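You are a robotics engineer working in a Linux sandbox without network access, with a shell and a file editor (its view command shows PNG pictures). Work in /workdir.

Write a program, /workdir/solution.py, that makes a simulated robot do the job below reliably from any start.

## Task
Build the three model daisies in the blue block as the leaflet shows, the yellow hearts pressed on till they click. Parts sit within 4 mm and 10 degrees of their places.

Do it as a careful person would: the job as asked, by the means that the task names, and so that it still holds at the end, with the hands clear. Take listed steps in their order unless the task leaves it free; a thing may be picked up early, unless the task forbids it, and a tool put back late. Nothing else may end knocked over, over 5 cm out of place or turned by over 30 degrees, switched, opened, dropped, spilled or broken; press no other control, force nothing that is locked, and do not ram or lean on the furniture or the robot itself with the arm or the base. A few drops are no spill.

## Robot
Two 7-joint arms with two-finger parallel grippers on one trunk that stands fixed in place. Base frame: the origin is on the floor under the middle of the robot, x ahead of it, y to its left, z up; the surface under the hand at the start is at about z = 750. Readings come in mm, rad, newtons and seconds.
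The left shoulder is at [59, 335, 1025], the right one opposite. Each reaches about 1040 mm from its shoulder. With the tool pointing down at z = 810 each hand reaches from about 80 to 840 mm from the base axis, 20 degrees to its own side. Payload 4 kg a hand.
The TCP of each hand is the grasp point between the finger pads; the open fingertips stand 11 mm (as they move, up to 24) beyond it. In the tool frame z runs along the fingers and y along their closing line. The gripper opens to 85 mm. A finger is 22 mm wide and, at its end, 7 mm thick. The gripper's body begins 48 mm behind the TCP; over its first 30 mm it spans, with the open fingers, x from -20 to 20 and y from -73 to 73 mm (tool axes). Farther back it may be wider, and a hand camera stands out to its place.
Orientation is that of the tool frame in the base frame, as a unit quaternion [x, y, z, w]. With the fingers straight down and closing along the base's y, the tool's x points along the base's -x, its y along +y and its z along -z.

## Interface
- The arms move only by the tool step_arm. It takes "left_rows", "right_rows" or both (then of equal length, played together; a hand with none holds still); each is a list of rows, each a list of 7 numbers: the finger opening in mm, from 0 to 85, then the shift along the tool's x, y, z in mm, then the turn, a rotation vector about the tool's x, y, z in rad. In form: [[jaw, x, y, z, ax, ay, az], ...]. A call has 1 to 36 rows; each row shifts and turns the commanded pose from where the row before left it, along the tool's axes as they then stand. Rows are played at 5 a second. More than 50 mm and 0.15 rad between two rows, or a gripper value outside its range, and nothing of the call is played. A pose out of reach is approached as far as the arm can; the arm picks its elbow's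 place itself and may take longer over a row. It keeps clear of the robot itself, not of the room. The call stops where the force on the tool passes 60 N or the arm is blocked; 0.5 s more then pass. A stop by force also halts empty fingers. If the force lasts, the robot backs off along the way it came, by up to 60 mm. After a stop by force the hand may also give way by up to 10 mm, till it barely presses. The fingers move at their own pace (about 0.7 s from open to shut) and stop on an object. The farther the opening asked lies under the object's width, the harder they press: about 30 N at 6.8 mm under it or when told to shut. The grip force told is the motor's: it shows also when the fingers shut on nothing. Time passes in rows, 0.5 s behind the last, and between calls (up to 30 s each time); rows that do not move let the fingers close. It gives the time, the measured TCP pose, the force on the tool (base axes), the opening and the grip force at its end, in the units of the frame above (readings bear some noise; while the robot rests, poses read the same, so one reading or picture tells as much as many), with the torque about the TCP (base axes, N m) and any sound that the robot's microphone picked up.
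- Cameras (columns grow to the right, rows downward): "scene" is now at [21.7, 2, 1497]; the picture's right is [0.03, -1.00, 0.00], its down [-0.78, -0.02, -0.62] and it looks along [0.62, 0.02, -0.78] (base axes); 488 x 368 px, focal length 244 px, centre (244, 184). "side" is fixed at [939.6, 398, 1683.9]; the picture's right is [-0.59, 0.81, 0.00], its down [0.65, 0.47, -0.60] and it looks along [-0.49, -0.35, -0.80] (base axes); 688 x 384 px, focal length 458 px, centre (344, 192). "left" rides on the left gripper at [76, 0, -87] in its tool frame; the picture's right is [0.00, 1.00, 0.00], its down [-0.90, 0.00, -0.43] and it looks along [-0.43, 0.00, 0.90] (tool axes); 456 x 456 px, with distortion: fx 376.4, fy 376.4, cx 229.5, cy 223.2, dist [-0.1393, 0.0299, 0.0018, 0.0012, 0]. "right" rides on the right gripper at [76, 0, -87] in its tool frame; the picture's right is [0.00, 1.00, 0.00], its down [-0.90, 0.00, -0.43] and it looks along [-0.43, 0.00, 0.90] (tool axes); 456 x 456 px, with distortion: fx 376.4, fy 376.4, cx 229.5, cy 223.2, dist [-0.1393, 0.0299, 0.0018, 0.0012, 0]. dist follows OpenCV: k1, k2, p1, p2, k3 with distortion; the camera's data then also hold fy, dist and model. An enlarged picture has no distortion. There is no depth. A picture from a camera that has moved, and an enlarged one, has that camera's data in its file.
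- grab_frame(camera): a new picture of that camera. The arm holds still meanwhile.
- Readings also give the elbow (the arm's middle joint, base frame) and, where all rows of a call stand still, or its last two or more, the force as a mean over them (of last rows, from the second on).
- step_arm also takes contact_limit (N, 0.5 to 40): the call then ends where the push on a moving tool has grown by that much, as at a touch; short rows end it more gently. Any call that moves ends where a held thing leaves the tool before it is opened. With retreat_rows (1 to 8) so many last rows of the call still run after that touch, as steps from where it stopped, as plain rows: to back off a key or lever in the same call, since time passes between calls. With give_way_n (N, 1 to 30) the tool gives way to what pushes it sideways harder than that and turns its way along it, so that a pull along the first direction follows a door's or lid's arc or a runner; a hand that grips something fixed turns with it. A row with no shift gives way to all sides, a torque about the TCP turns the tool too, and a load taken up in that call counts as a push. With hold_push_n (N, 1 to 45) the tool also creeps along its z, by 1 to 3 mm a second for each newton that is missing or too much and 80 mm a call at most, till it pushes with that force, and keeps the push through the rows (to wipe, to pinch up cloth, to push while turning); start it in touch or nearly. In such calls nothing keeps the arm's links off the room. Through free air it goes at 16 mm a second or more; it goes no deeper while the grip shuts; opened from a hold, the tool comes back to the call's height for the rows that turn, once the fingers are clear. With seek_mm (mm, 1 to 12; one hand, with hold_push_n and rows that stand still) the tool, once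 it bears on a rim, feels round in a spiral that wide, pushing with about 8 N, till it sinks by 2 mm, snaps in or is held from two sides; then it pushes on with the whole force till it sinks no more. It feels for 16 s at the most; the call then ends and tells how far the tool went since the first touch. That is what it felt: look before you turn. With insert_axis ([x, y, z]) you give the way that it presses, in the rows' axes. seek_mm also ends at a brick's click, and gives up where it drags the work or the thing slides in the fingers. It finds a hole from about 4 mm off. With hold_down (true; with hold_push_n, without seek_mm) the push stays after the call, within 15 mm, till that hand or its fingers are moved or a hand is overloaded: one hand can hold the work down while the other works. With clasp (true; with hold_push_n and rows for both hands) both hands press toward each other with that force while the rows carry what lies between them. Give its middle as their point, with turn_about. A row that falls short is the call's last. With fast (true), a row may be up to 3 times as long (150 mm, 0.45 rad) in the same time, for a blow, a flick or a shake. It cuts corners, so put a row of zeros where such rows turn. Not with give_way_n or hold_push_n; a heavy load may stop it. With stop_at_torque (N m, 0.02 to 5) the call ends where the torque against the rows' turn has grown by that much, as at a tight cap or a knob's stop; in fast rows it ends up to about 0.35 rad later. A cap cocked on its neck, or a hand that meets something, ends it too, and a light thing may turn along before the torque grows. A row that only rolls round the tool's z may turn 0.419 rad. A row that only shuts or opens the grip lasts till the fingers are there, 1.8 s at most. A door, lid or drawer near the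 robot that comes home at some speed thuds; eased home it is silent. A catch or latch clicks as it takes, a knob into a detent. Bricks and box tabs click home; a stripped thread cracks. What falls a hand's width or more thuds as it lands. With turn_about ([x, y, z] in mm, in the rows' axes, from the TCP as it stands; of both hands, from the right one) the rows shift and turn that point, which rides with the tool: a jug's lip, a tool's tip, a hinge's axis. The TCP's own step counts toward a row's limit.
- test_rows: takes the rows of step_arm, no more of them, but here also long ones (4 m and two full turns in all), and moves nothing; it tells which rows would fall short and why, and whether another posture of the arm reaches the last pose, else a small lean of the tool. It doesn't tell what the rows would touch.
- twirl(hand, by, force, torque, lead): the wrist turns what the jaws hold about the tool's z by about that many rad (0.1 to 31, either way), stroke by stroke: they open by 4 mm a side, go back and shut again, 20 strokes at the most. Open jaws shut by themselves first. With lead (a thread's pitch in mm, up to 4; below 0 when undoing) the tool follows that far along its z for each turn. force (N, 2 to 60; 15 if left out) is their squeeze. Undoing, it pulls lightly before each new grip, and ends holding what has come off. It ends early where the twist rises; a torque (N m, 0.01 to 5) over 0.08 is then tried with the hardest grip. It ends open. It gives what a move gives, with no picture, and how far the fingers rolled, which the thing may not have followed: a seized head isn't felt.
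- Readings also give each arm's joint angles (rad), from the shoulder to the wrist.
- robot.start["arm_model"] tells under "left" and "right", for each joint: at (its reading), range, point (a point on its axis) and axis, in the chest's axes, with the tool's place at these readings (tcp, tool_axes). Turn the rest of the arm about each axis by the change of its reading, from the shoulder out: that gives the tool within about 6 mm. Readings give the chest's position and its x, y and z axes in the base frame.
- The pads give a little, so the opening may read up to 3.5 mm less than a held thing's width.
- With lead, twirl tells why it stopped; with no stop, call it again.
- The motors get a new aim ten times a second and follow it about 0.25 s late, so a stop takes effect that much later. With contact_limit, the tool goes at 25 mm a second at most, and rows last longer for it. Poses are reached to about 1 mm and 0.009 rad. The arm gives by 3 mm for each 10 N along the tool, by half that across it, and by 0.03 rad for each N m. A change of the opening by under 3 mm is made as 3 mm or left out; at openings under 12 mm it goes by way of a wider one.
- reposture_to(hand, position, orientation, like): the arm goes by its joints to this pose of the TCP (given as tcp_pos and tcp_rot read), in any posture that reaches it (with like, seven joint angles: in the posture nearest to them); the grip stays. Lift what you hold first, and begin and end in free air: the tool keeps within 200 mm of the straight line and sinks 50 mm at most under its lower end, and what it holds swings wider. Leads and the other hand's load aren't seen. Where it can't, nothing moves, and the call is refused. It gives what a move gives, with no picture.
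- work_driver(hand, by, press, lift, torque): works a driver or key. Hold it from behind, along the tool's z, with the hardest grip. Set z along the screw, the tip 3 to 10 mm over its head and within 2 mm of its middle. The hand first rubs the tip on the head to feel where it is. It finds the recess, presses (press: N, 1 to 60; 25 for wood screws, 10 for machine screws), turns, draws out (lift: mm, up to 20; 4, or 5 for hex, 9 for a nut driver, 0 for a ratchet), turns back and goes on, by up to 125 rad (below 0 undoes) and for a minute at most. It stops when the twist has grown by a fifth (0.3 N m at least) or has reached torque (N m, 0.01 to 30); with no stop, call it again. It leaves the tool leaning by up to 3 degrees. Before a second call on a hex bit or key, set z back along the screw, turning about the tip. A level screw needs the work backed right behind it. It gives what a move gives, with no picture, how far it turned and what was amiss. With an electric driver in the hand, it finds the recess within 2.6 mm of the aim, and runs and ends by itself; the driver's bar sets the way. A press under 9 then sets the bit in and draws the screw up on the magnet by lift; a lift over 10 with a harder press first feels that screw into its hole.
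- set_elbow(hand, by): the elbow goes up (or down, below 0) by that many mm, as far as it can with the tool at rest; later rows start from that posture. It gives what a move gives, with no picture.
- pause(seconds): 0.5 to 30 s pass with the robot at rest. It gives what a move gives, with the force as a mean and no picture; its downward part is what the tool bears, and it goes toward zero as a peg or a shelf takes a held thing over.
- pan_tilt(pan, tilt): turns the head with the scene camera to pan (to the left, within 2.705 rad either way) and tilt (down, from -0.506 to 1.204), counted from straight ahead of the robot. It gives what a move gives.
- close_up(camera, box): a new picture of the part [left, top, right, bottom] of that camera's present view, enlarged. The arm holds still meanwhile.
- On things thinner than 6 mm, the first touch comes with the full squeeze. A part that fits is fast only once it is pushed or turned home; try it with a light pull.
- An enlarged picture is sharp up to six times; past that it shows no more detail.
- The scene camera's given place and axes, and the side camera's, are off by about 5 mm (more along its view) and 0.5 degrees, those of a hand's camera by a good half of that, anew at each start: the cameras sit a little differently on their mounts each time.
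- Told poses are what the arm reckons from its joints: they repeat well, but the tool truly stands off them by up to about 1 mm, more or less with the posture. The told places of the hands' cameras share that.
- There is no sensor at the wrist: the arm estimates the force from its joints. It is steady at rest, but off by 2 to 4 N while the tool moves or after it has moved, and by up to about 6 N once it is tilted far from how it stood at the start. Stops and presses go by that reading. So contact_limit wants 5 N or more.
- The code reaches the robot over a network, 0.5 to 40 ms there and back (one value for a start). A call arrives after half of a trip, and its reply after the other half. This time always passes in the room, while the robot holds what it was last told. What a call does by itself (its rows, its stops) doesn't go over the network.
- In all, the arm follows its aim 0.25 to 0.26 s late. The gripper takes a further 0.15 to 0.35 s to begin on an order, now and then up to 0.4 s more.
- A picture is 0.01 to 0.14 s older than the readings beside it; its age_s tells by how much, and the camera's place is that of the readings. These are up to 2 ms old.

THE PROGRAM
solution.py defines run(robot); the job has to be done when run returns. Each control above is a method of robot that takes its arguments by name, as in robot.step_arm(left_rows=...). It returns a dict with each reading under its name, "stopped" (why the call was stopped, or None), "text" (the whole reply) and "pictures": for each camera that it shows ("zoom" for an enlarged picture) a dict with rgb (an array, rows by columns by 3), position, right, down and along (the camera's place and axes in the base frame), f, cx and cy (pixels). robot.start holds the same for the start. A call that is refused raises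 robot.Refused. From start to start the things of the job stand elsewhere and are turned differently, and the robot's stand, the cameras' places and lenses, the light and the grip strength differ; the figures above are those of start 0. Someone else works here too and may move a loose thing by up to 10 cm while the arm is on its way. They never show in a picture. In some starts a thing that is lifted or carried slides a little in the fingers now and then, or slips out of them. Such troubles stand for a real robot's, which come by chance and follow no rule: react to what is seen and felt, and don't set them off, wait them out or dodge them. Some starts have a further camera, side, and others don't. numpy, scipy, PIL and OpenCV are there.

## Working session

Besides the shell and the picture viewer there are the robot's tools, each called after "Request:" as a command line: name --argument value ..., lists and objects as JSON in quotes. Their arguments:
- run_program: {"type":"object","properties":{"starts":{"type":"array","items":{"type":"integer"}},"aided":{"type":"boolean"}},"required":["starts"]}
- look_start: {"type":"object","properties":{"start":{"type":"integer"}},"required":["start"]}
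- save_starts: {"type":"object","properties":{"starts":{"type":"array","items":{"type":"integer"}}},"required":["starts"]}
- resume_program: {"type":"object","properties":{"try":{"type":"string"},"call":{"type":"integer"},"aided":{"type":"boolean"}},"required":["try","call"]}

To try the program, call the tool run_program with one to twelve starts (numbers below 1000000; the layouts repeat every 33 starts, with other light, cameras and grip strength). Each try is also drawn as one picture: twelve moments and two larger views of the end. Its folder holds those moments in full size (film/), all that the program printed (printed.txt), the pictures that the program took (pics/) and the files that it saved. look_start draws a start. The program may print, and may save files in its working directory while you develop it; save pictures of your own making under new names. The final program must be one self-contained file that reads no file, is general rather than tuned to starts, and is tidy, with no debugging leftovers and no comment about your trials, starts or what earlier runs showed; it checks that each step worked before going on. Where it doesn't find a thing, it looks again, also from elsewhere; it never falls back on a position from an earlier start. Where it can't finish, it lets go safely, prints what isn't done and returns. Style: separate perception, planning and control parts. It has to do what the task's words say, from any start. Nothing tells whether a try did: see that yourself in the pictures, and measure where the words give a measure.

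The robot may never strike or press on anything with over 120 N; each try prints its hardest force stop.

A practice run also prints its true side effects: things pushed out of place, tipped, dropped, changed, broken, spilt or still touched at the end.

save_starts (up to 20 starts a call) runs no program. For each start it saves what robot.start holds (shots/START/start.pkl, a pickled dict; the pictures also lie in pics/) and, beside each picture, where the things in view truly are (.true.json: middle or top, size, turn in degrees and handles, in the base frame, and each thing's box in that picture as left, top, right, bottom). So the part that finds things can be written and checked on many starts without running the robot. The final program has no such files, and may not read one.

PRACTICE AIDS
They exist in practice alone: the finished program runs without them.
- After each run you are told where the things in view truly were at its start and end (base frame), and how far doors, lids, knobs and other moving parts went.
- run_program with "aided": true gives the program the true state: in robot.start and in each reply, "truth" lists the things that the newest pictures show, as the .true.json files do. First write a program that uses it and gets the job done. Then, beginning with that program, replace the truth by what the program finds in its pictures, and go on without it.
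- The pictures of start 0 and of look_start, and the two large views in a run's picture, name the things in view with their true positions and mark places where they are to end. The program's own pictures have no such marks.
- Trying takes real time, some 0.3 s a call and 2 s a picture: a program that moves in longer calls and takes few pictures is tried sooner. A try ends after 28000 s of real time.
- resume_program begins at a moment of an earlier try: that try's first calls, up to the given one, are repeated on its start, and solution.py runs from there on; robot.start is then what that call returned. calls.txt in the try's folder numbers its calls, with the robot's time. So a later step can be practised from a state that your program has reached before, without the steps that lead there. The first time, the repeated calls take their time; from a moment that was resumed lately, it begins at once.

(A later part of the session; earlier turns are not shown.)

```bash
cd /workdir && cat src/50_lookout.py src/45_crew.py src/40_control.py
```

```text
class Lookout:
    """Takes the cameras where they are needed and keeps the scene up to date."""

    def __init__(self, crew):
        self.crew, self.scene = crew, crew.scene
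        self.head_error = np.zeros(3)
        self.misses = []                        # places where a part wasn't found or couldn't be taken

    def calibrate(self, hand):
        results = []
        while len(results) < 3 and not any(share > 0.42 for _, share in results):
            if results:
                hand.glide(moved(hand.aim, (70, 0, 0)), 30)
            views = {}
            for opening in PAD_FACES:
                hand.set_jaw(opening)
                views[opening] = hand.view(carry(hand.pose, (PAD_HALF, 0, 5)), 24 + 0.3 * opening)
                views[opening].camera, views[opening].hidden[:] = CAMERA_MOUNT, 0
            results.append(camera_mount(views))
        hand.mount = max(results, key=lambda result: result[1])[0]

    def _sweep(self):
        """Pictures of the work area from the hands, high over it."""
        views = []
        for y, x in grid((340, 1, -340), (340, 640)):
            target = np.array([x, y, BOARD_Z])
            hand = self.crew.nearest(target)
            with contextlib.suppress(Setback):
                self.crew.go_look(hand, target, (0, 15, 30), 480)
                views.append(hand.view())
        if not views:
            raise Setback("the hands get no view of the table")
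        return views

    def _furnish(self, views):
        overhead = Overhead(views, WORK_AREA)
        board, wood = spot_board(overhead, self.scene.block)
        leaflet = board and spot_leaflet(overhead, views, board, wood)
        if leaflet is None:
            raise Setback("the board with the leaflet isn't to be seen")
        self.scene.board, self.scene.leaflet = board, leaflet

    def _inspect_block(self):
        block, views = self.scene.block, []
        hand = self.crew.nearest(block.middle)
        for slants in ((8, 20, 30), (42, 52)):
            self.crew.go_look(hand, block.middle, slants, 320, range(-60, 61, 20))
            views.append(hand.view(block.middle, 150))
        pose = locate_block(block, views, (14, 7, 3, 1.5))
        if pose is None:
            raise Setback("the block isn't where it was seen")
        self.scene.move_block(pose)

    def survey(self, by_hands=False, anew=False):
        """Find the loose parts, and the block if it has moved; anew, the board and the leaflet too.

        A hand's close look at the block shows how far the head camera is off.
        """
        scene = self.scene
        views = self._sweep() if by_hands else self.crew.head_views(self.head_error)
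        seen = spot_block(Overhead(views, WORK_AREA), views)
        if anew and seen is None:
            raise Setback("the block isn't to be seen")
        if anew or seen and np.linalg.norm(seen.middle - scene.block.middle) > 7:
            scene.move_block(seen.pose)
            if anew:
                self._furnish(views)
            self._inspect_block()
        if anew and not by_hands:
            error = scene.block.middle - seen.middle
            self.head_error = self.head_error + error
            for view in views:
                view.camera = moved(view.camera, error)
            self._furnish(views)
        masked = [carry(thing.pose, solid) for thing in scene.standing[1:] for solid in thing.shape.solids]
        scene.loose = spot_parts(views, swollen(masked, 8.0), scene.block)

    def _misses_near(self, point):
        return sum(np.linalg.norm(miss - point) < 25 for miss in self.misses)

    def _inspect(self, guess):
        """Look at a part from above and from the side; from another side where it was missed before."""
        shape, misses = guess.shape, self._misses_near(guess.middle)
        distance, half = (240, 0.6 * shape.height) if shape in STEMS else (180, shape.radius + 20)
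        yaws = np.arange(0, 360, 20)
        if shape in STEMS or shape is LEAF:
            yaws = azimuth(guess.pose[:3, 2 if shape in STEMS else 0]) + grid((90, 270), (-35, -15, 0, 15, 35)).sum(1)
        if misses:
            yaws = np.random.default_rng(misses).permutation(yaws)[:len(yaws) // 2]
        nearest = self.crew.nearest(guess.middle)
        for hand in (nearest, self.crew.other(nearest)):
            with contextlib.suppress(Setback):
                views = []
                for slants in ((0, 12), (45, 35, 55)):
                    self.crew.go_look(hand, guess.middle, slants, distance, yaws if views or shape in STEMS else None)
                    views.append(hand.view(guess.middle, half))
                part = locate_part(guess, views)
                if part:
                    self.scene.fixtures["board"] = board_edge(self.scene.board, part, views)
                return part
        return None

    def find(self, shape):
        """A loose part of a shape, placed exactly."""
        scene = self.scene
        for attempt in range(6):
            guess = min((part for part in scene.loose if part.shape is shape), default=None, key=lambda part:
                        400 * self._misses_near(part.middle) + np.linalg.norm(part.middle - scene.block.middle))
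            part = guess and self._inspect(guess)
            if part:
                scene.loose[scene.loose.index(guess)] = part
                if shape in STEMS and part.lowest > BOARD_Z + 6:
                    scene.fixtures.setdefault(shape.name, rest_balls(part))
                return part
            if guess:
                self.misses.append(guess.middle)
            self.survey(by_hands=attempt % 3 == 1 and not guess)
        raise Lost(f"no {shape.name} is to be found")

    def check_part(self, hand, part, spot):
        """A last look at the spot where a part is to be gripped."""
        pose = relocate(part, hand.view(spot, 50 if part.shape in STEMS else part.shape.radius + 14))
        if pose is None:
            raise Setback(f"the {part.shape.name} isn't where it was")
        part.pose = pose

    def check_load(self, hand):
        """See how a part sits in the fingers. Returns whether that could be made out."""
        shape = hand.load
        if not hand.is_holding:
            raise Setback(f"the {shape.name} isn't in the {hand.side} hand")
        pose = hand.pose @ hand.load_pose
        grip = np.clip(carry(inverse(hand.load_pose), PAD_MIDDLE)[2], 0, shape.height)
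        if shape in STEMS:
            view = hand.view(carry(pose, 0.5 * grip * UP), 0.6 * grip, of_load=True)
        else:
            view = hand.view(carry(pose, shape.middle), shape.radius + 10, of_load=True)
        load_pose, share = locate_load(shape, hand.pose, hand.load_pose, view)
        if share > 0.35:
            hand.load_pose = load_pose
        return share > 0.35

    def check_place(self, hand, daisy):
        """The pose of the block or the stem that the held part goes to, as that hand's camera sees it."""
        scene, foot = self.scene, self.scene.foot(daisy)
        if daisy.parts:
            pose = locate_stem(daisy, foot, hand.view(foot + (daisy.stem.height - 10) * UP, 26))
            if pose is None:
                raise Setback(f"the tip of the {daisy.stem.name} isn't where it was")
            daisy.move(pose @ inverse(daisy.parts[0].pose))
            return pose
        view = hand.view()
        if view.project(foot + HOLE_DEPTH * UP).min() < 10:
            return scene.block.pose
        pose = locate_block(scene.block, [view], (5, 2.5, 1.2))
        if pose is None:
            raise Setback("the block isn't where it was")
        if np.linalg.norm((pose - scene.block.pose)[:3, 3]) > 5:
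            scene.move_block(pose)
        return pose

    def check_fitted(self, daisy, part):
        """The pose of a part that was put on a daisy, or None, after looks from up to four places."""
        shape, foot = part.shape, self.scene.foot(daisy)
        hand = self.crew.working or self.crew.nearest(foot)
        target, half = (carry(part.pose, (shape.height - 45) * UP), 55) if shape in STEMS else (part.middle, shape.radius + 16)
        yaws = azimuth(self.scene.block.pose[:3, 0]) + grid((90, 270), range(-55, 56, 22)).sum(1)
        views = []
        for look in range(4):
            with contextlib.suppress(Setback):
                yaw = self.crew.go_look(hand, target, (50, 40, 60), 190, yaws)
                apart = [other for other in yaws if 55 < angle_between(heading(other), heading(yaw)) < 135]
                yaws = apart if look % 2 == 0 and apart else yaws
                views.append(hand.view(target, half))
                pose = locate_fitted(part, daisy, foot, views[-2:]) if len(views) > 1 else None
                if pose is not None:
                    daisy.move(daisy.leaning(foot, carry(pose, max(shape.middle[2], shape.height - 45) * UP)))
                    return pose
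            if look == 1:
                hand, yaws = self.crew.other(hand), np.arange(0, 360, 20)
        return None


class Crew:
    """Both arms in the scene. One works while the other waits at its own side."""

    def __init__(self, link, scene):
        self.link, self.scene = link, scene
        self.hands = [Hand(link, "left"), Hand(link, "right")]
        self.working = None

    def nearest(self, point):
        return self.hands[0 if point[1] > 0 else 1]

    def other(self, hand):
        return self.hands[hand is self.hands[0]]

    def obstacles(self, hand):
        other = self.other(hand)
        return np.vstack([self.scene.obstacles(), arm_balls(other.kinematics, other.joints)])

    def _route(self, hand, goal):
        return find_route(hand.kinematics, hand.joints, hand.aim, goal, hand.body, self.obstacles(hand))

    def park(self, hand):
        """Take a hand out of the way and out of the head camera's view, into its usual posture."""
        home = hand.kinematics.forward(PARK_JOINTS[None])[0][0]
        route = self._route(hand, home) if self.scene.block else None
        if route is None:
            hand.glide(moved(hand.aim, max(0.0, SAFE_Z - hand.aim[2, 3]) * UP), 30)
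            route = self._route(hand, home)
        if route is not None:
            hand.follow(route)
        if route is None or np.abs(hand.joints - PARK_JOINTS).max() > 0.5:
            hand.reposture(home, PARK_JOINTS)
        self.working = None

    def make_way(self, hand=None):
        if self.working not in (None, hand):
            self.park(self.working)

    def travel(self, hand, goal):
        self.make_way(hand)
        if hand.body.gap(goal, self.obstacles(hand)) < 0:
            raise Setback(f"the {hand.side} hand has no room at {goal[:3, 3].round()}")
        route = self._route(hand, goal)
        if route is None and self.working:
            self.park(hand)
            route = self._route(hand, goal)
        if route is None:
            raise Setback(f"the {hand.side} hand finds no way to {goal[:3, 3].round()}")
        self.working = hand
        hand.follow(route)

    def go_look(self, hand, target, slants, distance, yaws=None):
        """Bring a hand's camera to a view of the target, at the first slant that gives one. Returns its yaw."""
        self.make_way(hand)
        obstacles = self.obstacles(hand)
        choices = itertools.chain.from_iterable(viewpoints(hand, target, slant, distance, obstacles, yaws) for slant in slants)
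        choices = list(itertools.islice(choices, 3))
        if not choices:
            raise Setback(f"the {hand.side} hand has no view of {target.round()}")
        pose, yaw = next((c for c in choices if self._route(hand, c[0]) is not None), choices[0])
        self.travel(hand, pose)
        return yaw

    def head_views(self, error):
        """Enlarged pictures of the whole work area from the head, whose camera is off its told place by error."""
        self.make_way()
        self.link.call("pan_tilt", pan=0.0, tilt=1.05)
        picture = self.link.call("grab_frame", camera="scene")["pictures"]["scene"]
        whole = View(picture)
        height, width = whole.rgb.shape[:2]
        pixels = whole.project(grid(*WORK_AREA.T, [BOARD_Z]))
        low, high = np.maximum(pixels.min(0), 0), np.minimum(pixels.max(0), (width, height))
        size = max((high - low) / (width, height)) / 2.9 * np.array([width, height])
        corners = grid(*(np.linspace(a, b - s, int(np.ceil((b - a) / s))) for a, b, s in zip(low, high, size)))
        camera = moved(whole.camera, error)
        return [View(self.link.close_up("scene", (*corner, *(corner + size))), camera) for corner in corners]


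# ======================================================================================================
# Control
# ======================================================================================================

SAFE_Z = 1090.0          # a hand this high is over everything on the table


class Link:
    """The line to the robot; it keeps the newest readings and counts the clicks heard."""

    def __init__(self, robot):
        self.robot = robot
        self.readings = dict(robot.start)
        self.clicks = 0

    def call(self, name, **arguments):
        try:
            reply = getattr(self.robot, name)(**arguments)
        except self.robot.Refused as refusal:
            raise Setback(f"{name} was refused: {refusal}") from refusal
        self.readings.update(reply)
        self.clicks += sum(line.startswith("heard") and ("snap" in line or "click" in line) for line in reply["text"].splitlines())
        return reply

    def close_up(self, camera, box):
        return self.call("close_up", camera=camera, box=[int(round(b)) for b in box])["pictures"]["zoom"]


class Hand:
    """One arm with its gripper and camera. Aim is the pose that the arm was last sent to."""

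    def __init__(self, link, side):
        self.link, self.side = link, side
        self.kinematics = Kinematics(link.readings, side)
        self.lens = link.readings["pictures"][side]
        self.mount = CAMERA_MOUNT
        self.aim = self.pose
        self.jaw = 85.0
        self.load = self.load_pose = None

    def _reading(self, name):
        return np.array(self.link.readings[f"{self.side}_{name}"], float)

    @property
    def pose(self):
        return make_pose(Rotation.from_quat(self._reading("tcp_rot")).as_matrix(), self._reading("tcp_pos"))

    @property
    def joints(self):
        return self._reading("joint angles")

    @property
    def width(self):
        return float(self._reading("width"))

    @property
    def force(self):
        return self._reading("force")

    @property
    def body(self):
        return Body.of_hand(self.width, self.load, self.load_pose)

    @property
    def is_holding(self):
        return self.load is not None and self.jaw + 1.5 < self.width < self.load.width + 2.5

    @property
    def lag(self):
        """How far the tool is from its aim, a turn counting as at a lever of 150 mm."""
        error = inverse(self.aim) @ self.pose
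        return max(np.linalg.norm(error[:3, 3]), 150 * Rotation.from_matrix(error[:3, :3]).magnitude())

    def play(self, poses, **options):
        """Step through tool poses. Returns whether a contact limit ended it; any other stop is a setback."""
        for first in range(0, len(poses), 36):
            start, rows = self.aim, []
            for pose in poses[first:first + 36]:
                step = inverse(self.aim) @ pose
                rows.append([self.jaw, *step[:3, 3].tolist(), *Rotation.from_matrix(step[:3, :3]).as_rotvec().tolist()])
                self.aim = pose
            stopped = self.link.call("step_arm", **{f"{self.side}_rows": rows}, **options)["stopped"]
            if stopped and "as much as was asked" in stopped:
                way = unit(self.aim[:3, 3] - start[:3, 3])
                self.aim = moved(self.aim, way * (way @ (self.pose[:3, 3] - self.aim[:3, 3])))
                return True
            if stopped:
                self.aim = self.pose
                raise Setback(f"the {self.side} hand {stopped}")
        return False

    def line_to(self, goal):
        start = to_station(self.aim)
        return np.array([start, near_twist(to_station(goal), start[5])])

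    def _run(self, corners, shift):
        stations = np.vstack([corners[:1], along_route(corners, shift)])
        ending = stations[-2] + np.array([[0.6], [0.9], [1.0], [1.0]]) * (stations[-1] - stations[-2])
        self.play(list(to_poses(np.vstack([stations[1:-1], ending]))))

    def follow(self, corners, shift=ROW_SHIFT):
        """Run along a route, slow down, come to rest, and make up for what is then amiss."""
        self._run(corners, shift)
        if self.lag > 2.2:
            self.rest()
        if 2.2 < self.lag < 25:
            goal, self.aim = self.aim, self.pose
            self._run(self.line_to(goal), 10)
        if self.lag > 5:
            self.aim = self.pose
            raise Setback(f"the {self.side} hand fell short of its pose")

    def glide(self, goal, shift=15.0):
        """A short straight move."""
        self.follow(self.line_to(goal), shift)

    def creep(self, goal, way, distances):
        """Close in on a goal in stages, making up at each for how the arm hangs off its line. Returns whether it touched."""
        for distance in distances:
            if self.feel(moved(goal, distance * way), 12, 4.0):
                return True
            error = self.pose[:3, 3] - self.aim[:3, 3]
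            self.aim = moved(self.aim, 0.7 * (error - way * (way @ error)))
        return False

    def feel(self, goal, limit, shift=2.5):
        """A slow straight move that ends at a touch. Returns whether it touched."""
        return self.play(list(to_poses(along_route(self.line_to(goal), shift))), contact_limit=limit)

    def push(self, goal):
        """Set the aim beyond what the tool bears on, so that the arm presses like a spring."""
        self.play([*to_poses(along_route(self.line_to(goal), 2.0)), goal, goal])

    def back_off(self, grip, distance):
        """Rise from the pose of a grip, if the hand has come as far as that."""
        if np.linalg.norm((self.aim - grip)[:3, 3]) < 30:
            self.glide(moved(self.aim, distance * way_up(grip)))

    def rest(self):
        self.play([self.aim] * 3)

    def reposture(self, pose, joints):
        self.link.call("reposture_to", hand=self.side, position=pose[:3, 3].tolist(),
                       orientation=Rotation.from_matrix(pose[:3, :3]).as_quat().tolist(), like=joints.tolist())
        self.aim = self.pose

    def set_jaw(self, opening):
        if abs(opening - self.jaw) > 0.5:
            self.jaw = float(opening)
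            self.rest()

    def take(self, shape, load_pose):
        self.load, self.load_pose = shape, load_pose
        self.set_jaw(max(0.0, shape.width - 7))
        if not self.is_holding:
            self.let_go()
            raise Setback(f"the fingers missed the {shape.name}")

    def let_go(self):
        opening, self.load = self.load.width + OPENING, None
        self.set_jaw(opening)

    def view(self, target=None, half=None, of_load=False):
        """A picture of the space within half mm of a target, or of all that the camera sees."""
        camera = self.pose @ self.mount
        size = self.lens["rgb"].shape[0]
        box = (0, 0, size, size)
        if target is not None:
            local = carry(inverse(camera), target)
            offset = local[:2] / max(local[2], 1.0)
            middle = self.lens["f"] * offset * (1 + self.lens["dist"][0] * min(offset @ offset, 0.8))
            reach = np.clip(self.lens["f"] * half / max(local[2], 1.0), size / 12, size / 2)
            middle = np.clip(middle + (self.lens["cx"], self.lens["cy"]), reach, size - reach)
            box = (*(middle - reach), *(middle + reach))
        view = View(self.link.close_up(self.side, box), camera)
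        solids = [grid(*zip(*corners)) for corners in finger_boxes(self.width) + HAND_BOXES[:1]]
        if self.load and not of_load:
            solids += [carry(self.load_pose, solid) for solid in self.load.solids]
        view.hidden = view.cover([carry(self.pose, solid) for solid in solids])
        return view
```

```bash
cd /workdir && cat src/35_grasp.py src/30_plan.py
```

```text
# ======================================================================================================
# Planning: viewpoints, grips and where a part goes
# ======================================================================================================

OPENING = 15.0          # the jaws open by this much more than a part is wide
HOVER = 38.0            # the last look at a part is from this far over the grip
PAD_SPOTS = grid(span(-10, 10, 1), [0], span(8, 29, 0.75))
GRIP_TILTS = (33, 24, 42, 14, 4, -8, -20, -32, -45, -55, 52, 62, -65, 110, 122, 135, 147, -122, -135, -147)


def viewpoints(hand, target, slant, distance, obstacles, yaws=None):
    """Tool poses with a free view of the target, and their yaws: the handiest first."""
    yaws = np.arange(0, 360, 20) if yaws is None else np.asarray(yaws, float)
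    poses = np.array([looking_pose(target, yaw, slant, distance) for yaw in yaws])
    postures, ease = hand.kinematics.typical(poses)
    costs = 3 * (1 - ease) + 0.5 * np.abs(postures - hand.joints).sum(1)
    others = obstacles[np.linalg.norm(obstacles[:, :3] - target, axis=1) > 45]
    body = hand.body
    for index in np.argsort(costs):
        pose = poses[index]
        sight = unit(carry(pose, CAMERA_MOUNT[:3, 3]) - target)
        along = np.clip((others[:, :3] - target) @ sight, 0, distance)
        aside = np.linalg.norm(others[:, :3] - target - along[:, None] * sight, axis=1) - others[:, 3]
        if (ease[index] > 0.15 and body.lowest(pose) > BOARD_Z + 35 and body.gap(pose, obstacles) > 15
                and aside[others[:, 2] > target[2] + 15].min(initial=99) > 12
                and forearm_gap(hand.kinematics, postures[index][None], obstacles) > 20):
            yield pose, yaws[index]


@dataclass
class Destination:
    """Poses in which a part may be let go; it comes down into them by rise."""
    poses: np.ndarray
    rise: float
    hosts: list                                 # what it is meant to touch there
    costs: np.ndarray = 0.0
    best_tilt: float = 33.0                     # the hand's camera then looks straight down the hole
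    standoff: float = 0.0                       # from this far back the camera sees the place beyond the part
    shunned: np.ndarray = field(default_factory=lambda: np.zeros(3))    # looking this way, it has leaves behind it

    def aiming_pose(self, placement):
        return moved(placement, self.rise * UP - self.standoff * heading(azimuth(placement[:3, 0])))


def daisy_destination(scene, daisy, shape):
    spins, rise = range(0, 360, 15), shape.entry + 12
    if shape is daisy.stem:
        return Destination(spun(scene.hole(daisy), spins), rise, [scene.block], best_tilt=-45.0)
    seat = daisy.seat(shape)
    if shape is LEAF:
        seat, spins = make_pose(swing(UP, seat[:3, 2]) @ scene.block.pose[:3, :3], seat[:3, 3]), (0, 180)
    hosts = [part for part in daisy.parts if part.shape is not shape]
    poses = spun(seat, spins)
    return Destination(poses, rise, hosts, standoff=max(45.0, shape.radius + 14),
                       shunned=scene.block.pose[:3, 0] * {CALYX: 1.7, RING: 1.0}.get(shape, 0.0))


def free_spots(scene, reach, without):
    """Three bare places on the board for a part that reaches so far from its middle."""
    obstacles = scene.obstacles(without=[without])
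    spots = grid(span(230, 590, 15), span(-330, 330, 15), [BOARD_Z])
    room = np.array([(np.linalg.norm(obstacles[:, :2] - spot[:2], axis=1) - obstacles[:, 3]).min() for spot in spots])
    inside = (scene.board.shape.bounds[1] - np.abs(carry(inverse(scene.board.pose), spots)))[:, :2].min(1)
    spare = np.minimum(room, inside - 10) - reach
    merit = np.minimum(spare, 45) - 0.1 * np.linalg.norm(spots[:, :2] - (420, 0), axis=1)
    chosen = []
    for spot in spots[np.argsort(-np.where(spare > 12, merit, spare - 1000))]:
        if len(chosen) < 3 and all(np.linalg.norm(spot - other) > 70 for other in chosen):
            chosen.append(spot)
    return chosen


def board_destination(scene, shape, part=None, held=None):
    """Somewhere on the board to take a part anew: upright, else on its side, else just as it is held."""
    spins = range(0, 360, 30 if shape.is_round else 180)
    on_side = [turn((0, 1, 0), 90) @ turn(UP, spin) for spin in spins]
    ways = [(rotation, 0.0) for rotation in on_side] if shape in STEMS else [(np.eye(3), 0.0)]
    if shape in (CALYX, HEART):
        ways += [(rotation, 8.0) for rotation in on_side]
    if held is not None:
        ways.append((held[:3, :3], 20.0))
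    poses, costs = [], []
    spots = free_spots(scene, max(shape.radius, shape.height / 4), part)
    for (rank, spot), yaw, (rotation, cost) in itertools.product(enumerate(spots), range(0, 360, 30), ways):
        rotation = turn(UP, yaw) @ rotation
        lowest = ((shape.points - shape.middle) @ rotation[2]).min()
        poses.append(make_pose(rotation, spot - lowest * UP - rotation @ shape.middle))
        lengthwise = rotation[:, 2] if shape in STEMS else rotation[:, 0] * (shape is LEAF)
        costs.append(cost + 0.7 * rank + 2 * abs(lengthwise[0]))
    return Destination(np.array(poses), 25.0, [], np.array(costs))


def best_placement(hand, shape, load_pose, destination, scene, carried=None, strict=True):
    """The cost and tool pose of the best way to bring a held part to its destination, or None.

    A plan made before the part is taken is strict, so that it still holds if the part sits a little otherwise.
    """
    holding = Body.of_hand(shape.width, shape, load_pose)
    empty = [Body.of_hand(shape.width + extra) for extra in (0, OPENING)]
    poses = destination.poses @ inverse(load_pose)
    falls = np.array([max(0.0, BOARD_Z + 1.5 - empty[0].lowest(pose)) for pose in poses])
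    poses[:, 2, 3] += falls
    usable = (falls < 9) & (poses[:, 2, 2] < -0.4) & (np.abs(poses[:, 2, 1]) < 0.3)
    if not usable.any():
        return None
    poses, costs = poses[usable], (destination.costs + falls / 3)[usable]
    postures, ease = hand.kinematics.typical(np.array([*poses, *map(destination.aiming_pose, poses)]))
    ease = ease.reshape(2, -1).min(0)
    costs = costs + 3 * (1 - ease) + 0.15 * np.abs(postures[:len(poses), 6]) + np.cross(UP, poses[:, :3, 1]).dot(destination.shunned) ** 2
    others = scene.obstacles(without=destination.hosts + [carried])
    hosts = np.vstack([host.balls for host in destination.hosts] + [np.zeros((0, 4))])
    best = None
    for index in np.argsort(costs):
        if ease[index] < (0.12 if strict else 0.03) or (best and best[0] < costs[index]):
            continue
        way = [moved(poses[index], height * UP) for height in span(0, destination.rise, 22)]
        way.append(destination.aiming_pose(poses[index]))
        gap = min(body.gap(pose, others) for pose in way for body in (holding, empty[1]))
        if (min(gap - 1.5, *(body.gap(pose, hosts) for pose in way for body in empty)) > (1.5 if strict else -1.0)
                and forearm_gap(hand.kinematics, postures[index][None], others) > 15):
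            cost = costs[index] + max(0.0, 20 - gap) / 8
            best = (cost, poses[index]) if best is None or cost < best[0] else best
    return best


def plan_truing(hands, daisy, scene):
    """The hand for setting a daisy right by its heart, the pose of its grip, and the move that it has to make."""
    heart, foot = daisy.parts[-1], scene.foot(daisy)
    change = turned(daisy.leaning(foot, foot + UP), turn(UP, -scene.leaf_turn(daisy.parts[1].pose)), foot)
    destination = Destination(np.array([change @ heart.pose]), 25.0, daisy.parts[:-1])
    transfer = plan_transfer(hands, heart, destination, scene)
    if transfer is None:
        raise Setback("no hand gets at the heart")
    return transfer, change


def plan_press(hands, daisy, scene):
    """The hand for pressing a daisy's heart, and its pose with the fingertips on the heart's top."""
    heart = daisy.parts[-1]
    destination = Destination(spun(daisy.seat(HEART), range(0, 360, 15)), 25.0, daisy.parts[:-1])
    destination.poses[:, :2, 3] = heart.pose[:2, 3]
    options = []
    for hand, tilt in itertools.product(hands, (0, 12, -12, 24, -24, 36)):
        rotation = hand_rotation(0, tilt)
        tool = make_pose(rotation, HEART.height * UP - rotation @ (-9 * np.sign(tilt), 0, PAD_TIP))
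        best = best_placement(hand, HEART, inverse(tool), destination, scene, heart)
        if best:
            options.append((best[0] + abs(tilt) / 10, hand, best[1]))
    if not options:
        raise Setback("no hand gets at the heart")
    return min(options, key=lambda option: option[0])[1:]


def between_pads(part, band, rotation, floor):
    """The tool pose of this rotation that holds a stretch of the part's axis best, and the length in touch."""
    shape, middle = part.shape, np.mean(band)
    axis, centre = rotation.T @ part.pose[:3, 2], carry(part.pose, middle * UP)
    line = PAD_SPOTS[:, None] + (span(*band, 1) - middle)[:, None] * axis
    margin = np.minimum(PAD_HALF - np.abs(line[..., 0]), PAD_TIP - line[..., 2])
    contact = np.clip(margin / 2, 0, 1).mean(1) * np.ptp(band)
    outer = (shape.width + OPENING) / 2 + 7
    corners = grid((-PAD_HALF, PAD_HALF), (-outer, outer), [PAD_TIP]) - PAD_SPOTS[:, None]
    over_underside = (corners @ axis).min(1) + middle
    over_floor = (corners @ rotation[2]).min(1) + centre[2] - floor
    merit = contact - 0.4 * np.maximum(0, 1.5 - over_underside) + 0.03 * PAD_SPOTS[:, 2] - 0.02 * np.abs(PAD_SPOTS[:, 0])
    index = np.argmax(np.where((over_floor > 1.8) & (over_underside > shape.finger_floor), merit, -99))
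    return make_pose(rotation, centre - rotation @ PAD_SPOTS[index]), contact[index]


def way_up(pose):
    """The steepest direction in which the open fingers leave a part without touching it."""
    return unit(UP - pose[2, 1] * pose[:3, 1])


def grips(part, obstacles, best_tilt):
    """Ways to take a part where it lies: cost, tilt of the hand to the part's axis, tool pose."""
    shape = part.shape
    body = Body.of_hand(shape.width + OPENING)
    support = BOARD_Z if part.lowest > BOARD_Z - 4 else TABLE_Z
    found = []
    for band, tilt, roll in itertools.product(shape.bands, GRIP_TILTS, range(0, 360, 30 if shape.is_round else 180)):
        rotation = part.pose[:3, :3] @ hand_rotation(roll, tilt)
        if abs(rotation[2, 1]) > 0.45 or rotation[2, 2] > -0.48:
            continue
        for floor in support + np.array([0, 2.5, 5, 8, 12]):
            pose, contact = between_pads(part, band, rotation, floor)
            if contact < 3.5 or body.lowest(pose) < support + 0.5:
                break
            gap = min(body.gap(moved(pose, height * way_up(pose)), obstacles) for height in (0, 12, HOVER))
            if gap > 1.5:
                foot = carry(inverse(pose @ CAMERA_MOUNT), part.pose[:3, 3])
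                cost = (abs(tilt - best_tilt) / 14 + 5 * (1 - contact / np.ptp(band)) + max(0.0, 8 - gap) / 4
                        + 2.5 * (abs(foot[1]) > 0.54 * foot[2]))
                found.append((cost, tilt, pose))
                break
    return found


@dataclass
class Transfer:
    """A hand takes a part, with the part at load_pose in the tool's frame."""
    cost: float
    hand: object
    load_pose: np.ndarray


def plan_transfer(hands, part, destination, scene):
    """The best hand and grip for bringing a part to a destination, or None."""
    obstacles = scene.obstacles(without=[part])
    options = grips(part, obstacles, destination.best_tilt)
    if not options:
        return None
    poses = np.array([pose for _, _, pose in options])
    ranked = []
    for hand in hands:
        postures, ease = hand.kinematics.typical(np.array([*poses, *(moved(p, HOVER * UP) for p in poses)]))
        ease = ease.reshape(2, -1).min(0)
        ranked += [(cost + 3 * (1 - e) + 0.15 * abs(posture[6]), hand, tilt, pose, posture)
                   for (cost, tilt, pose), e, posture in zip(options, ease, postures) if e > 0.12]
    best, tried = None, []
    for cost, hand, tilt, pose, posture in sorted(ranked, key=lambda option: option[0]):
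        if best and cost > best.cost:
            break
        if tried.count((hand, tilt)) < 2 and forearm_gap(hand.kinematics, posture[None], obstacles) > 15:
            tried.append((hand, tilt))
            load_pose = inverse(pose) @ part.pose
            placement = best_placement(hand, part.shape, load_pose, destination, scene, part)
            if placement and (best is None or cost + placement[0] < best.cost):
                best = Transfer(cost + placement[0], hand, load_pose)
    return best


# ======================================================================================================
# Planning: arm postures, clearance, routes
# ======================================================================================================

ROW_SHIFT, ROW_TURN = 45.0, 0.135
HOME_JOINTS = np.array([0.1, 0.45, -0.1, 1.7, 0.05, 1.0, 0.3])       # the arms mirror each other
PARK_JOINTS = np.array([-0.65, 0.12, 0.0, 1.58, 0.0, 1.44, 0.75])
JOINT_LOW = np.array([-2.2, -0.3, -2.4, 0.25, -2.8, 0.15, -2.95])
JOINT_HIGH = np.array([2.2, 1.9, 2.4, 2.48, 2.8, 2.0, 2.95])
JOINT_SLACK = np.array([0.5, 0.3, 0.5, 0.5, 0.5, 0.35, 0.35])


def to_station(pose):
    """A tool pose as position, lean and twist about the vertical: six numbers that interpolate well."""
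    lean = swing(-UP, pose[:3, 2])
    twist = np.radians(azimuth((lean.T @ pose[:3, :3] @ TOOL_DOWN)[:, 0]))
    return np.r_[pose[:3, 3], Rotation.from_matrix(lean).as_rotvec()[:2], twist]


def to_poses(stations):
    flat = np.reshape(stations, (-1, 6))
    rotation = Rotation.from_rotvec(np.c_[flat[:, 3:5], np.zeros(len(flat))]) * Rotation.from_rotvec(flat[:, 5:] * UP)
    poses = np.tile(np.eye(4), (len(flat), 1, 1))
    poses[:, :3, :3] = rotation.as_matrix() @ TOOL_DOWN
    poses[:, :3, 3] = flat[:, :3]
    return poses.reshape(np.shape(stations)[:-1] + (4, 4))


def near_twist(station, twist):
    """The same station, its twist counted so that it lies nearest to the given one."""
    return np.r_[station[:5], twist + (station[5] - twist + np.pi) % (2 * np.pi) - np.pi]


def leg_rows(corners, shift=ROW_SHIFT):
    """How many rows each leg of a route takes, not rounded."""
    legs = np.diff(corners, axis=0)
    return np.maximum(np.linalg.norm(legs[:, :3], axis=1) / shift, np.linalg.norm(legs[:, 3:], axis=1) / ROW_TURN)


def along_route(corners, shift=ROW_SHIFT, share=1.0):
    """Stations one row (or a share of a row) apart, without the first corner."""
    counts = np.maximum(1, np.ceil(leg_rows(corners, shift) / share).astype(int))
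    return np.vstack([np.linspace(a, b, n + 1)[1:] for a, b, n in zip(corners, corners[1:], counts)])


def evenly(corners, count):
    marks = np.r_[0, np.cumsum(leg_rows(corners) + 1e-6)]
    return np.column_stack([np.interp(np.linspace(0, marks[-1], count + 1)[1:], marks, c) for c in np.transpose(corners)])


class Kinematics:
    """Foresees an arm's postures: it follows the tool with the least joint motion."""

    def __init__(self, start, side):
        model = start["arm_model"][side]
        chest = make_pose(np.transpose(start["chest axes"]), start["chest position"])
        self.zero = np.array(model["at"])
        self.points = carry(chest, model["point"])
        self.axes = np.array([unit(chest[:3, :3] @ a) for a in model["axis"]])
        self.tool = chest @ make_pose(np.transpose(model["tool_axes"]), model["tcp"])
        self.skews = np.array([np.cross(np.eye(3), a) for a in self.axes])

    def forward(self, joints):
        """Tool poses, joint places and joint axes for a batch of postures."""
        rotation, shift = np.tile(np.eye(3), (len(joints), 1, 1)), np.zeros((len(joints), 3))
        points, axes = [], []
        for angle, point, axis, skew in zip((joints - self.zero).T, self.points, self.axes, self.skews):
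            points.append(rotation @ point + shift)
            axes.append(rotation @ axis)
            angle = angle[:, None, None]
            rotation = rotation @ (np.eye(3) + np.sin(angle) * skew + (1 - np.cos(angle)) * (skew @ skew))
            shift = points[-1] - rotation @ point
        poses = np.tile(np.eye(4), (len(joints), 1, 1))
        poses[:, :3, :3], poses[:, :3, 3] = rotation, shift
        return poses @ self.tool, np.stack(points, 1), np.stack(axes, 1)

    def _correct(self, joints, goals):
        poses, points, axes = self.forward(joints)
        jacobian = np.concatenate([np.cross(axes, poses[:, None, :3, 3] - points) / 1000, axes], 2).transpose(0, 2, 1)
        twist = 0.5 * np.cross(poses[:, :3, :3], goals[:, :3, :3], axis=1).sum(2)
        error = np.c_[(goals[:, :3, 3] - poses[:, :3, 3]) / 1000, twist]
        gram = jacobian @ jacobian.transpose(0, 2, 1) + 2e-5 * np.eye(6)
        change = (jacobian.transpose(0, 2, 1) @ np.linalg.solve(gram, error[..., None]))[..., 0]
        return joints + np.clip(change, -0.5, 0.5), np.linalg.norm(error, axis=1)

    def follow(self, joints, paths):
        """Postures along a batch of pose sequences, and their ease: 1 is comfortable, under 0 out of reach."""
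        joints = np.tile(joints, (len(paths), 1))
        postures, ease = [], []
        for goals in paths.transpose(1, 0, 2, 3):
            for _ in range(3):
                joints, miss = self._correct(joints, goals)
            room = (np.minimum(joints - JOINT_LOW, JOINT_HIGH - joints) / JOINT_SLACK).min(1)
            postures.append(joints)
            ease.append(np.where(miss < 0.004, np.minimum(room, 1.0), -1.0))
        return np.stack(postures, 1), np.stack(ease, 1)

    def typical(self, poses):
        """The posture and ease that the arm has at each pose when it comes from its home posture."""
        home = to_station(self.forward(HOME_JOINTS[None])[0][0])
        goals = np.array([near_twist(to_station(p), home[5]) for p in poses])
        shares = np.linspace(0, 1, 15)[1:, None]
        postures, ease = self.follow(HOME_JOINTS, to_poses(home + shares * (goals - home)[:, None]))
        return postures[:, -1], ease[:, -1]


def finger_boxes(opening):
    """Both fingers as boxes (low corner, high corner) in the tool frame."""
    inner = opening / 2
    short = max(0.0, 57.5 - np.sqrt(57.5 ** 2 - (inner - 5.5) ** 2) - 1.0)
    boxes = [((-PAD_HALF, inner, PAD_BACK), (PAD_HALF, inner + 7.5, PAD_TIP - short)),
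             ((-8.5, inner + 7, PAD_BACK), (8.5, inner + 15, 19 - short)),
             ((-19.5, inner, -30), (19.5, inner + 30, PAD_BACK)),
             ((-19.5, min(inner, 8), -50), (19.5, min(inner + 46, 73), -30))]
    return boxes + [((lo[0], -hi[1], lo[2]), (hi[0], -lo[1], hi[2])) for lo, hi in boxes]


HAND_BOXES = [((-20, -70, -80), (20, 70, -48)), ((-36, -45, -140), (36, 45, -98)), ((-20, -55, -100), (20, 55, -80)),
              ((-54, -16, -118), (-28, 16, -80)), ((36, -14, -122), (97, 14, -80)),
              ((30, -47, -163), (78, 47, -136)), ((-42, -42, -350), (42, 42, -140))]
BOX_CORNERS = grid((-1, 1), (-1, 1), (-1, 1))


class Body:
    """Boxes that ride with the tool: fingers, hand, wrist and what the fingers hold."""

    def __init__(self, boxes, frames=None):
        low, high = np.array(boxes, float).transpose(1, 0, 2)
        frames = [np.eye(4)] * len(boxes) if frames is None else frames
        self.frames = np.array([f @ make_pose(None, c) for f, c in zip(frames, (low + high) / 2)])
        self.halves = (high - low) / 2
        self.corners = np.vstack([carry(f, BOX_CORNERS * h) for f, h in zip(self.frames, self.halves)])

    @classmethod
    def of_hand(cls, opening, load=None, load_pose=None):
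        boxes = finger_boxes(opening) + HAND_BOXES
        if load is None:
            return cls(boxes)
        return cls(boxes + [load.bounds], [np.eye(4)] * len(boxes) + [load_pose])

    def gap(self, pose, balls):
        """The least distance to balls (x, y, z, radius) with the tool at a pose."""
        local = carry(inverse(pose), balls[:, :3])
        near = np.all((local > self.corners.min(0) - 90) & (local < self.corners.max(0) + 90), axis=1)
        if not near.any():
            return 40.0
        inside = (local[None, near] - self.frames[:, None, :3, 3]) @ self.frames[:, :3, :3]
        beyond = np.abs(inside) - self.halves[:, None]
        distance = np.linalg.norm(np.maximum(beyond, 0), axis=2) + np.minimum(beyond.max(2), 0)
        return min(40.0, (distance - balls[near, 3]).min())

    def lowest(self, pose):
        return (self.corners @ pose[2, :3]).min() + pose[2, 3]


def arm_balls(kinematics, joints):
    """An arm with its hand, as an obstacle for the other arm."""
    poses, points, _ = kinematics.forward(np.array([joints]))
    shoulder, elbow, wrist = points[0][[1, 3, 5]]
    hand = [rod(*carry(poses[0], [a, b]), r) for a, b, r in (
        ((0, 0, 15), (0, 0, -20), 32), ((0, -40, -55), (0, 40, -55), 36), ((0, 0, -100), (0, 0, -310), 55),
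        ((70, -25, -150), (70, 25, -150), 30), ((76, 0, -100), (40, 0, -110), 28))]
    return np.vstack([rod(shoulder, elbow, 55), rod(elbow, wrist, 52)] + hand)


def forearm_gap(kinematics, postures, obstacles):
    """The least distance of the forearm to the obstacles and the board, over some postures."""
    points = kinematics.forward(postures)[1]
    elbow, wrist = points[:, 3], points[:, 5]
    tall = obstacles[obstacles[:, 2] + obstacles[:, 3] > BOARD_Z + 60]
    link = (wrist - elbow)[:, None]
    offset = tall[None, :, :3] - elbow[:, None]
    share = np.clip((offset * link).sum(2) / (link ** 2).sum(2), 0, 1)
    gaps = np.linalg.norm(offset - share[..., None] * link, axis=2) - tall[:, 3]
    return min(gaps.min(), np.minimum(elbow, wrist)[:, 2].min() - BOARD_Z - 50) - 52


def detours(start, goal):
    """Batches of routes between two stations, the plain ones first."""
    yield [[start, goal]]
    arches = []
    for height in max(start[2], goal[2]) + np.array([0, 35, 70, 120, 170, 230]):
        over_start, over_goal = np.r_[start[:2], height, start[3:]], np.r_[goal[:2], height, goal[3:]]
        arches += [[start, over_start, goal], [start, over_goal, goal], [start, over_start, over_goal, goal]]
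    yield arches
    random = np.random.default_rng(0)
    for reach in (0.6, 1.0, 1.4):
        batch = []
        for _ in range(70):
            shares = np.sort(random.uniform(-0.15, 1.15, random.integers(1, 4)).clip(0, 1))
            vias = start + shares[:, None] * (goal - start)
            vias[:, :5] += reach * random.normal(size=(len(shares), 5)) * [60, 60, 30, 0.25, 0.25]
            vias[:, 2] += reach * random.uniform(0, 130)
            batch.append([start, *vias, goal])
        yield batch


def find_route(kinematics, joints, start, goal, body, obstacles):
    """Corners of a free route from one tool pose to another that the arm can follow, or None."""
    floor = min(BOARD_Z + 35, body.lowest(start) - 1, body.lowest(goal) - 1)
    start_gap, goal_gap = body.gap(start, obstacles), body.gap(goal, obstacles)
    first = to_station(start)
    last = near_twist(to_station(goal), first[5])
    ends = [last, last - np.r_[np.zeros(5), np.copysign(2 * np.pi, last[5] - first[5])]]
    present_ease = kinematics.follow(joints, start[None, None])[1][0, 0]
    present_gap = forearm_gap(kinematics, joints[None], obstacles)

    def is_free(route):
        for pose in to_poses(along_route(route, share=0.4)):
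            wanted = min(18.0, start_gap - 1 + 0.15 * np.linalg.norm(pose[:3, 3] - start[:3, 3]),
                         goal_gap - 1 + 0.15 * np.linalg.norm(pose[:3, 3] - goal[:3, 3]))
            if body.lowest(pose) < floor or body.gap(pose, obstacles) < wanted:
                return False
        return True

    for batches in zip(*(detours(first, end) for end in ends)):
        routes = sorted((np.array(r) for batch in batches for r in batch), key=lambda r: leg_rows(r).sum())
        routes = [r for r in routes if abs(r[-1, 5] - first[5]) < 6.0]
        count = int(np.clip(leg_rows(routes[-1]).sum() / 1.5, 4, 45))
        postures, ease = kinematics.follow(joints, to_poses(np.array([evenly(r, count) for r in routes])))
        usable = (ease.min(1) > min(0.0, present_ease - 0.05)) & (ease[:, -1] > 0)
        for index in np.flatnonzero(usable):
            if forearm_gap(kinematics, postures[index], obstacles) > min(10, present_gap - 2) and is_free(routes[index]):
                return routes[index]
    return None


def looking_pose(target, yaw, slant, distance, pitch=11.0):
    """The tool pose whose camera sees the target from a distance, looking toward yaw at a slant from straight down.

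    The target is seen pitch degrees over the picture's middle, clear of the fingers.
    """
    rotation = hand_rotation(yaw, 25.5 - slant - pitch)
    sight = np.sin(np.radians(slant)) * heading(yaw) - np.cos(np.radians(slant)) * UP
    return make_pose(rotation, target - distance * sight - rotation @ CAMERA_MOUNT[:3, 3])
```

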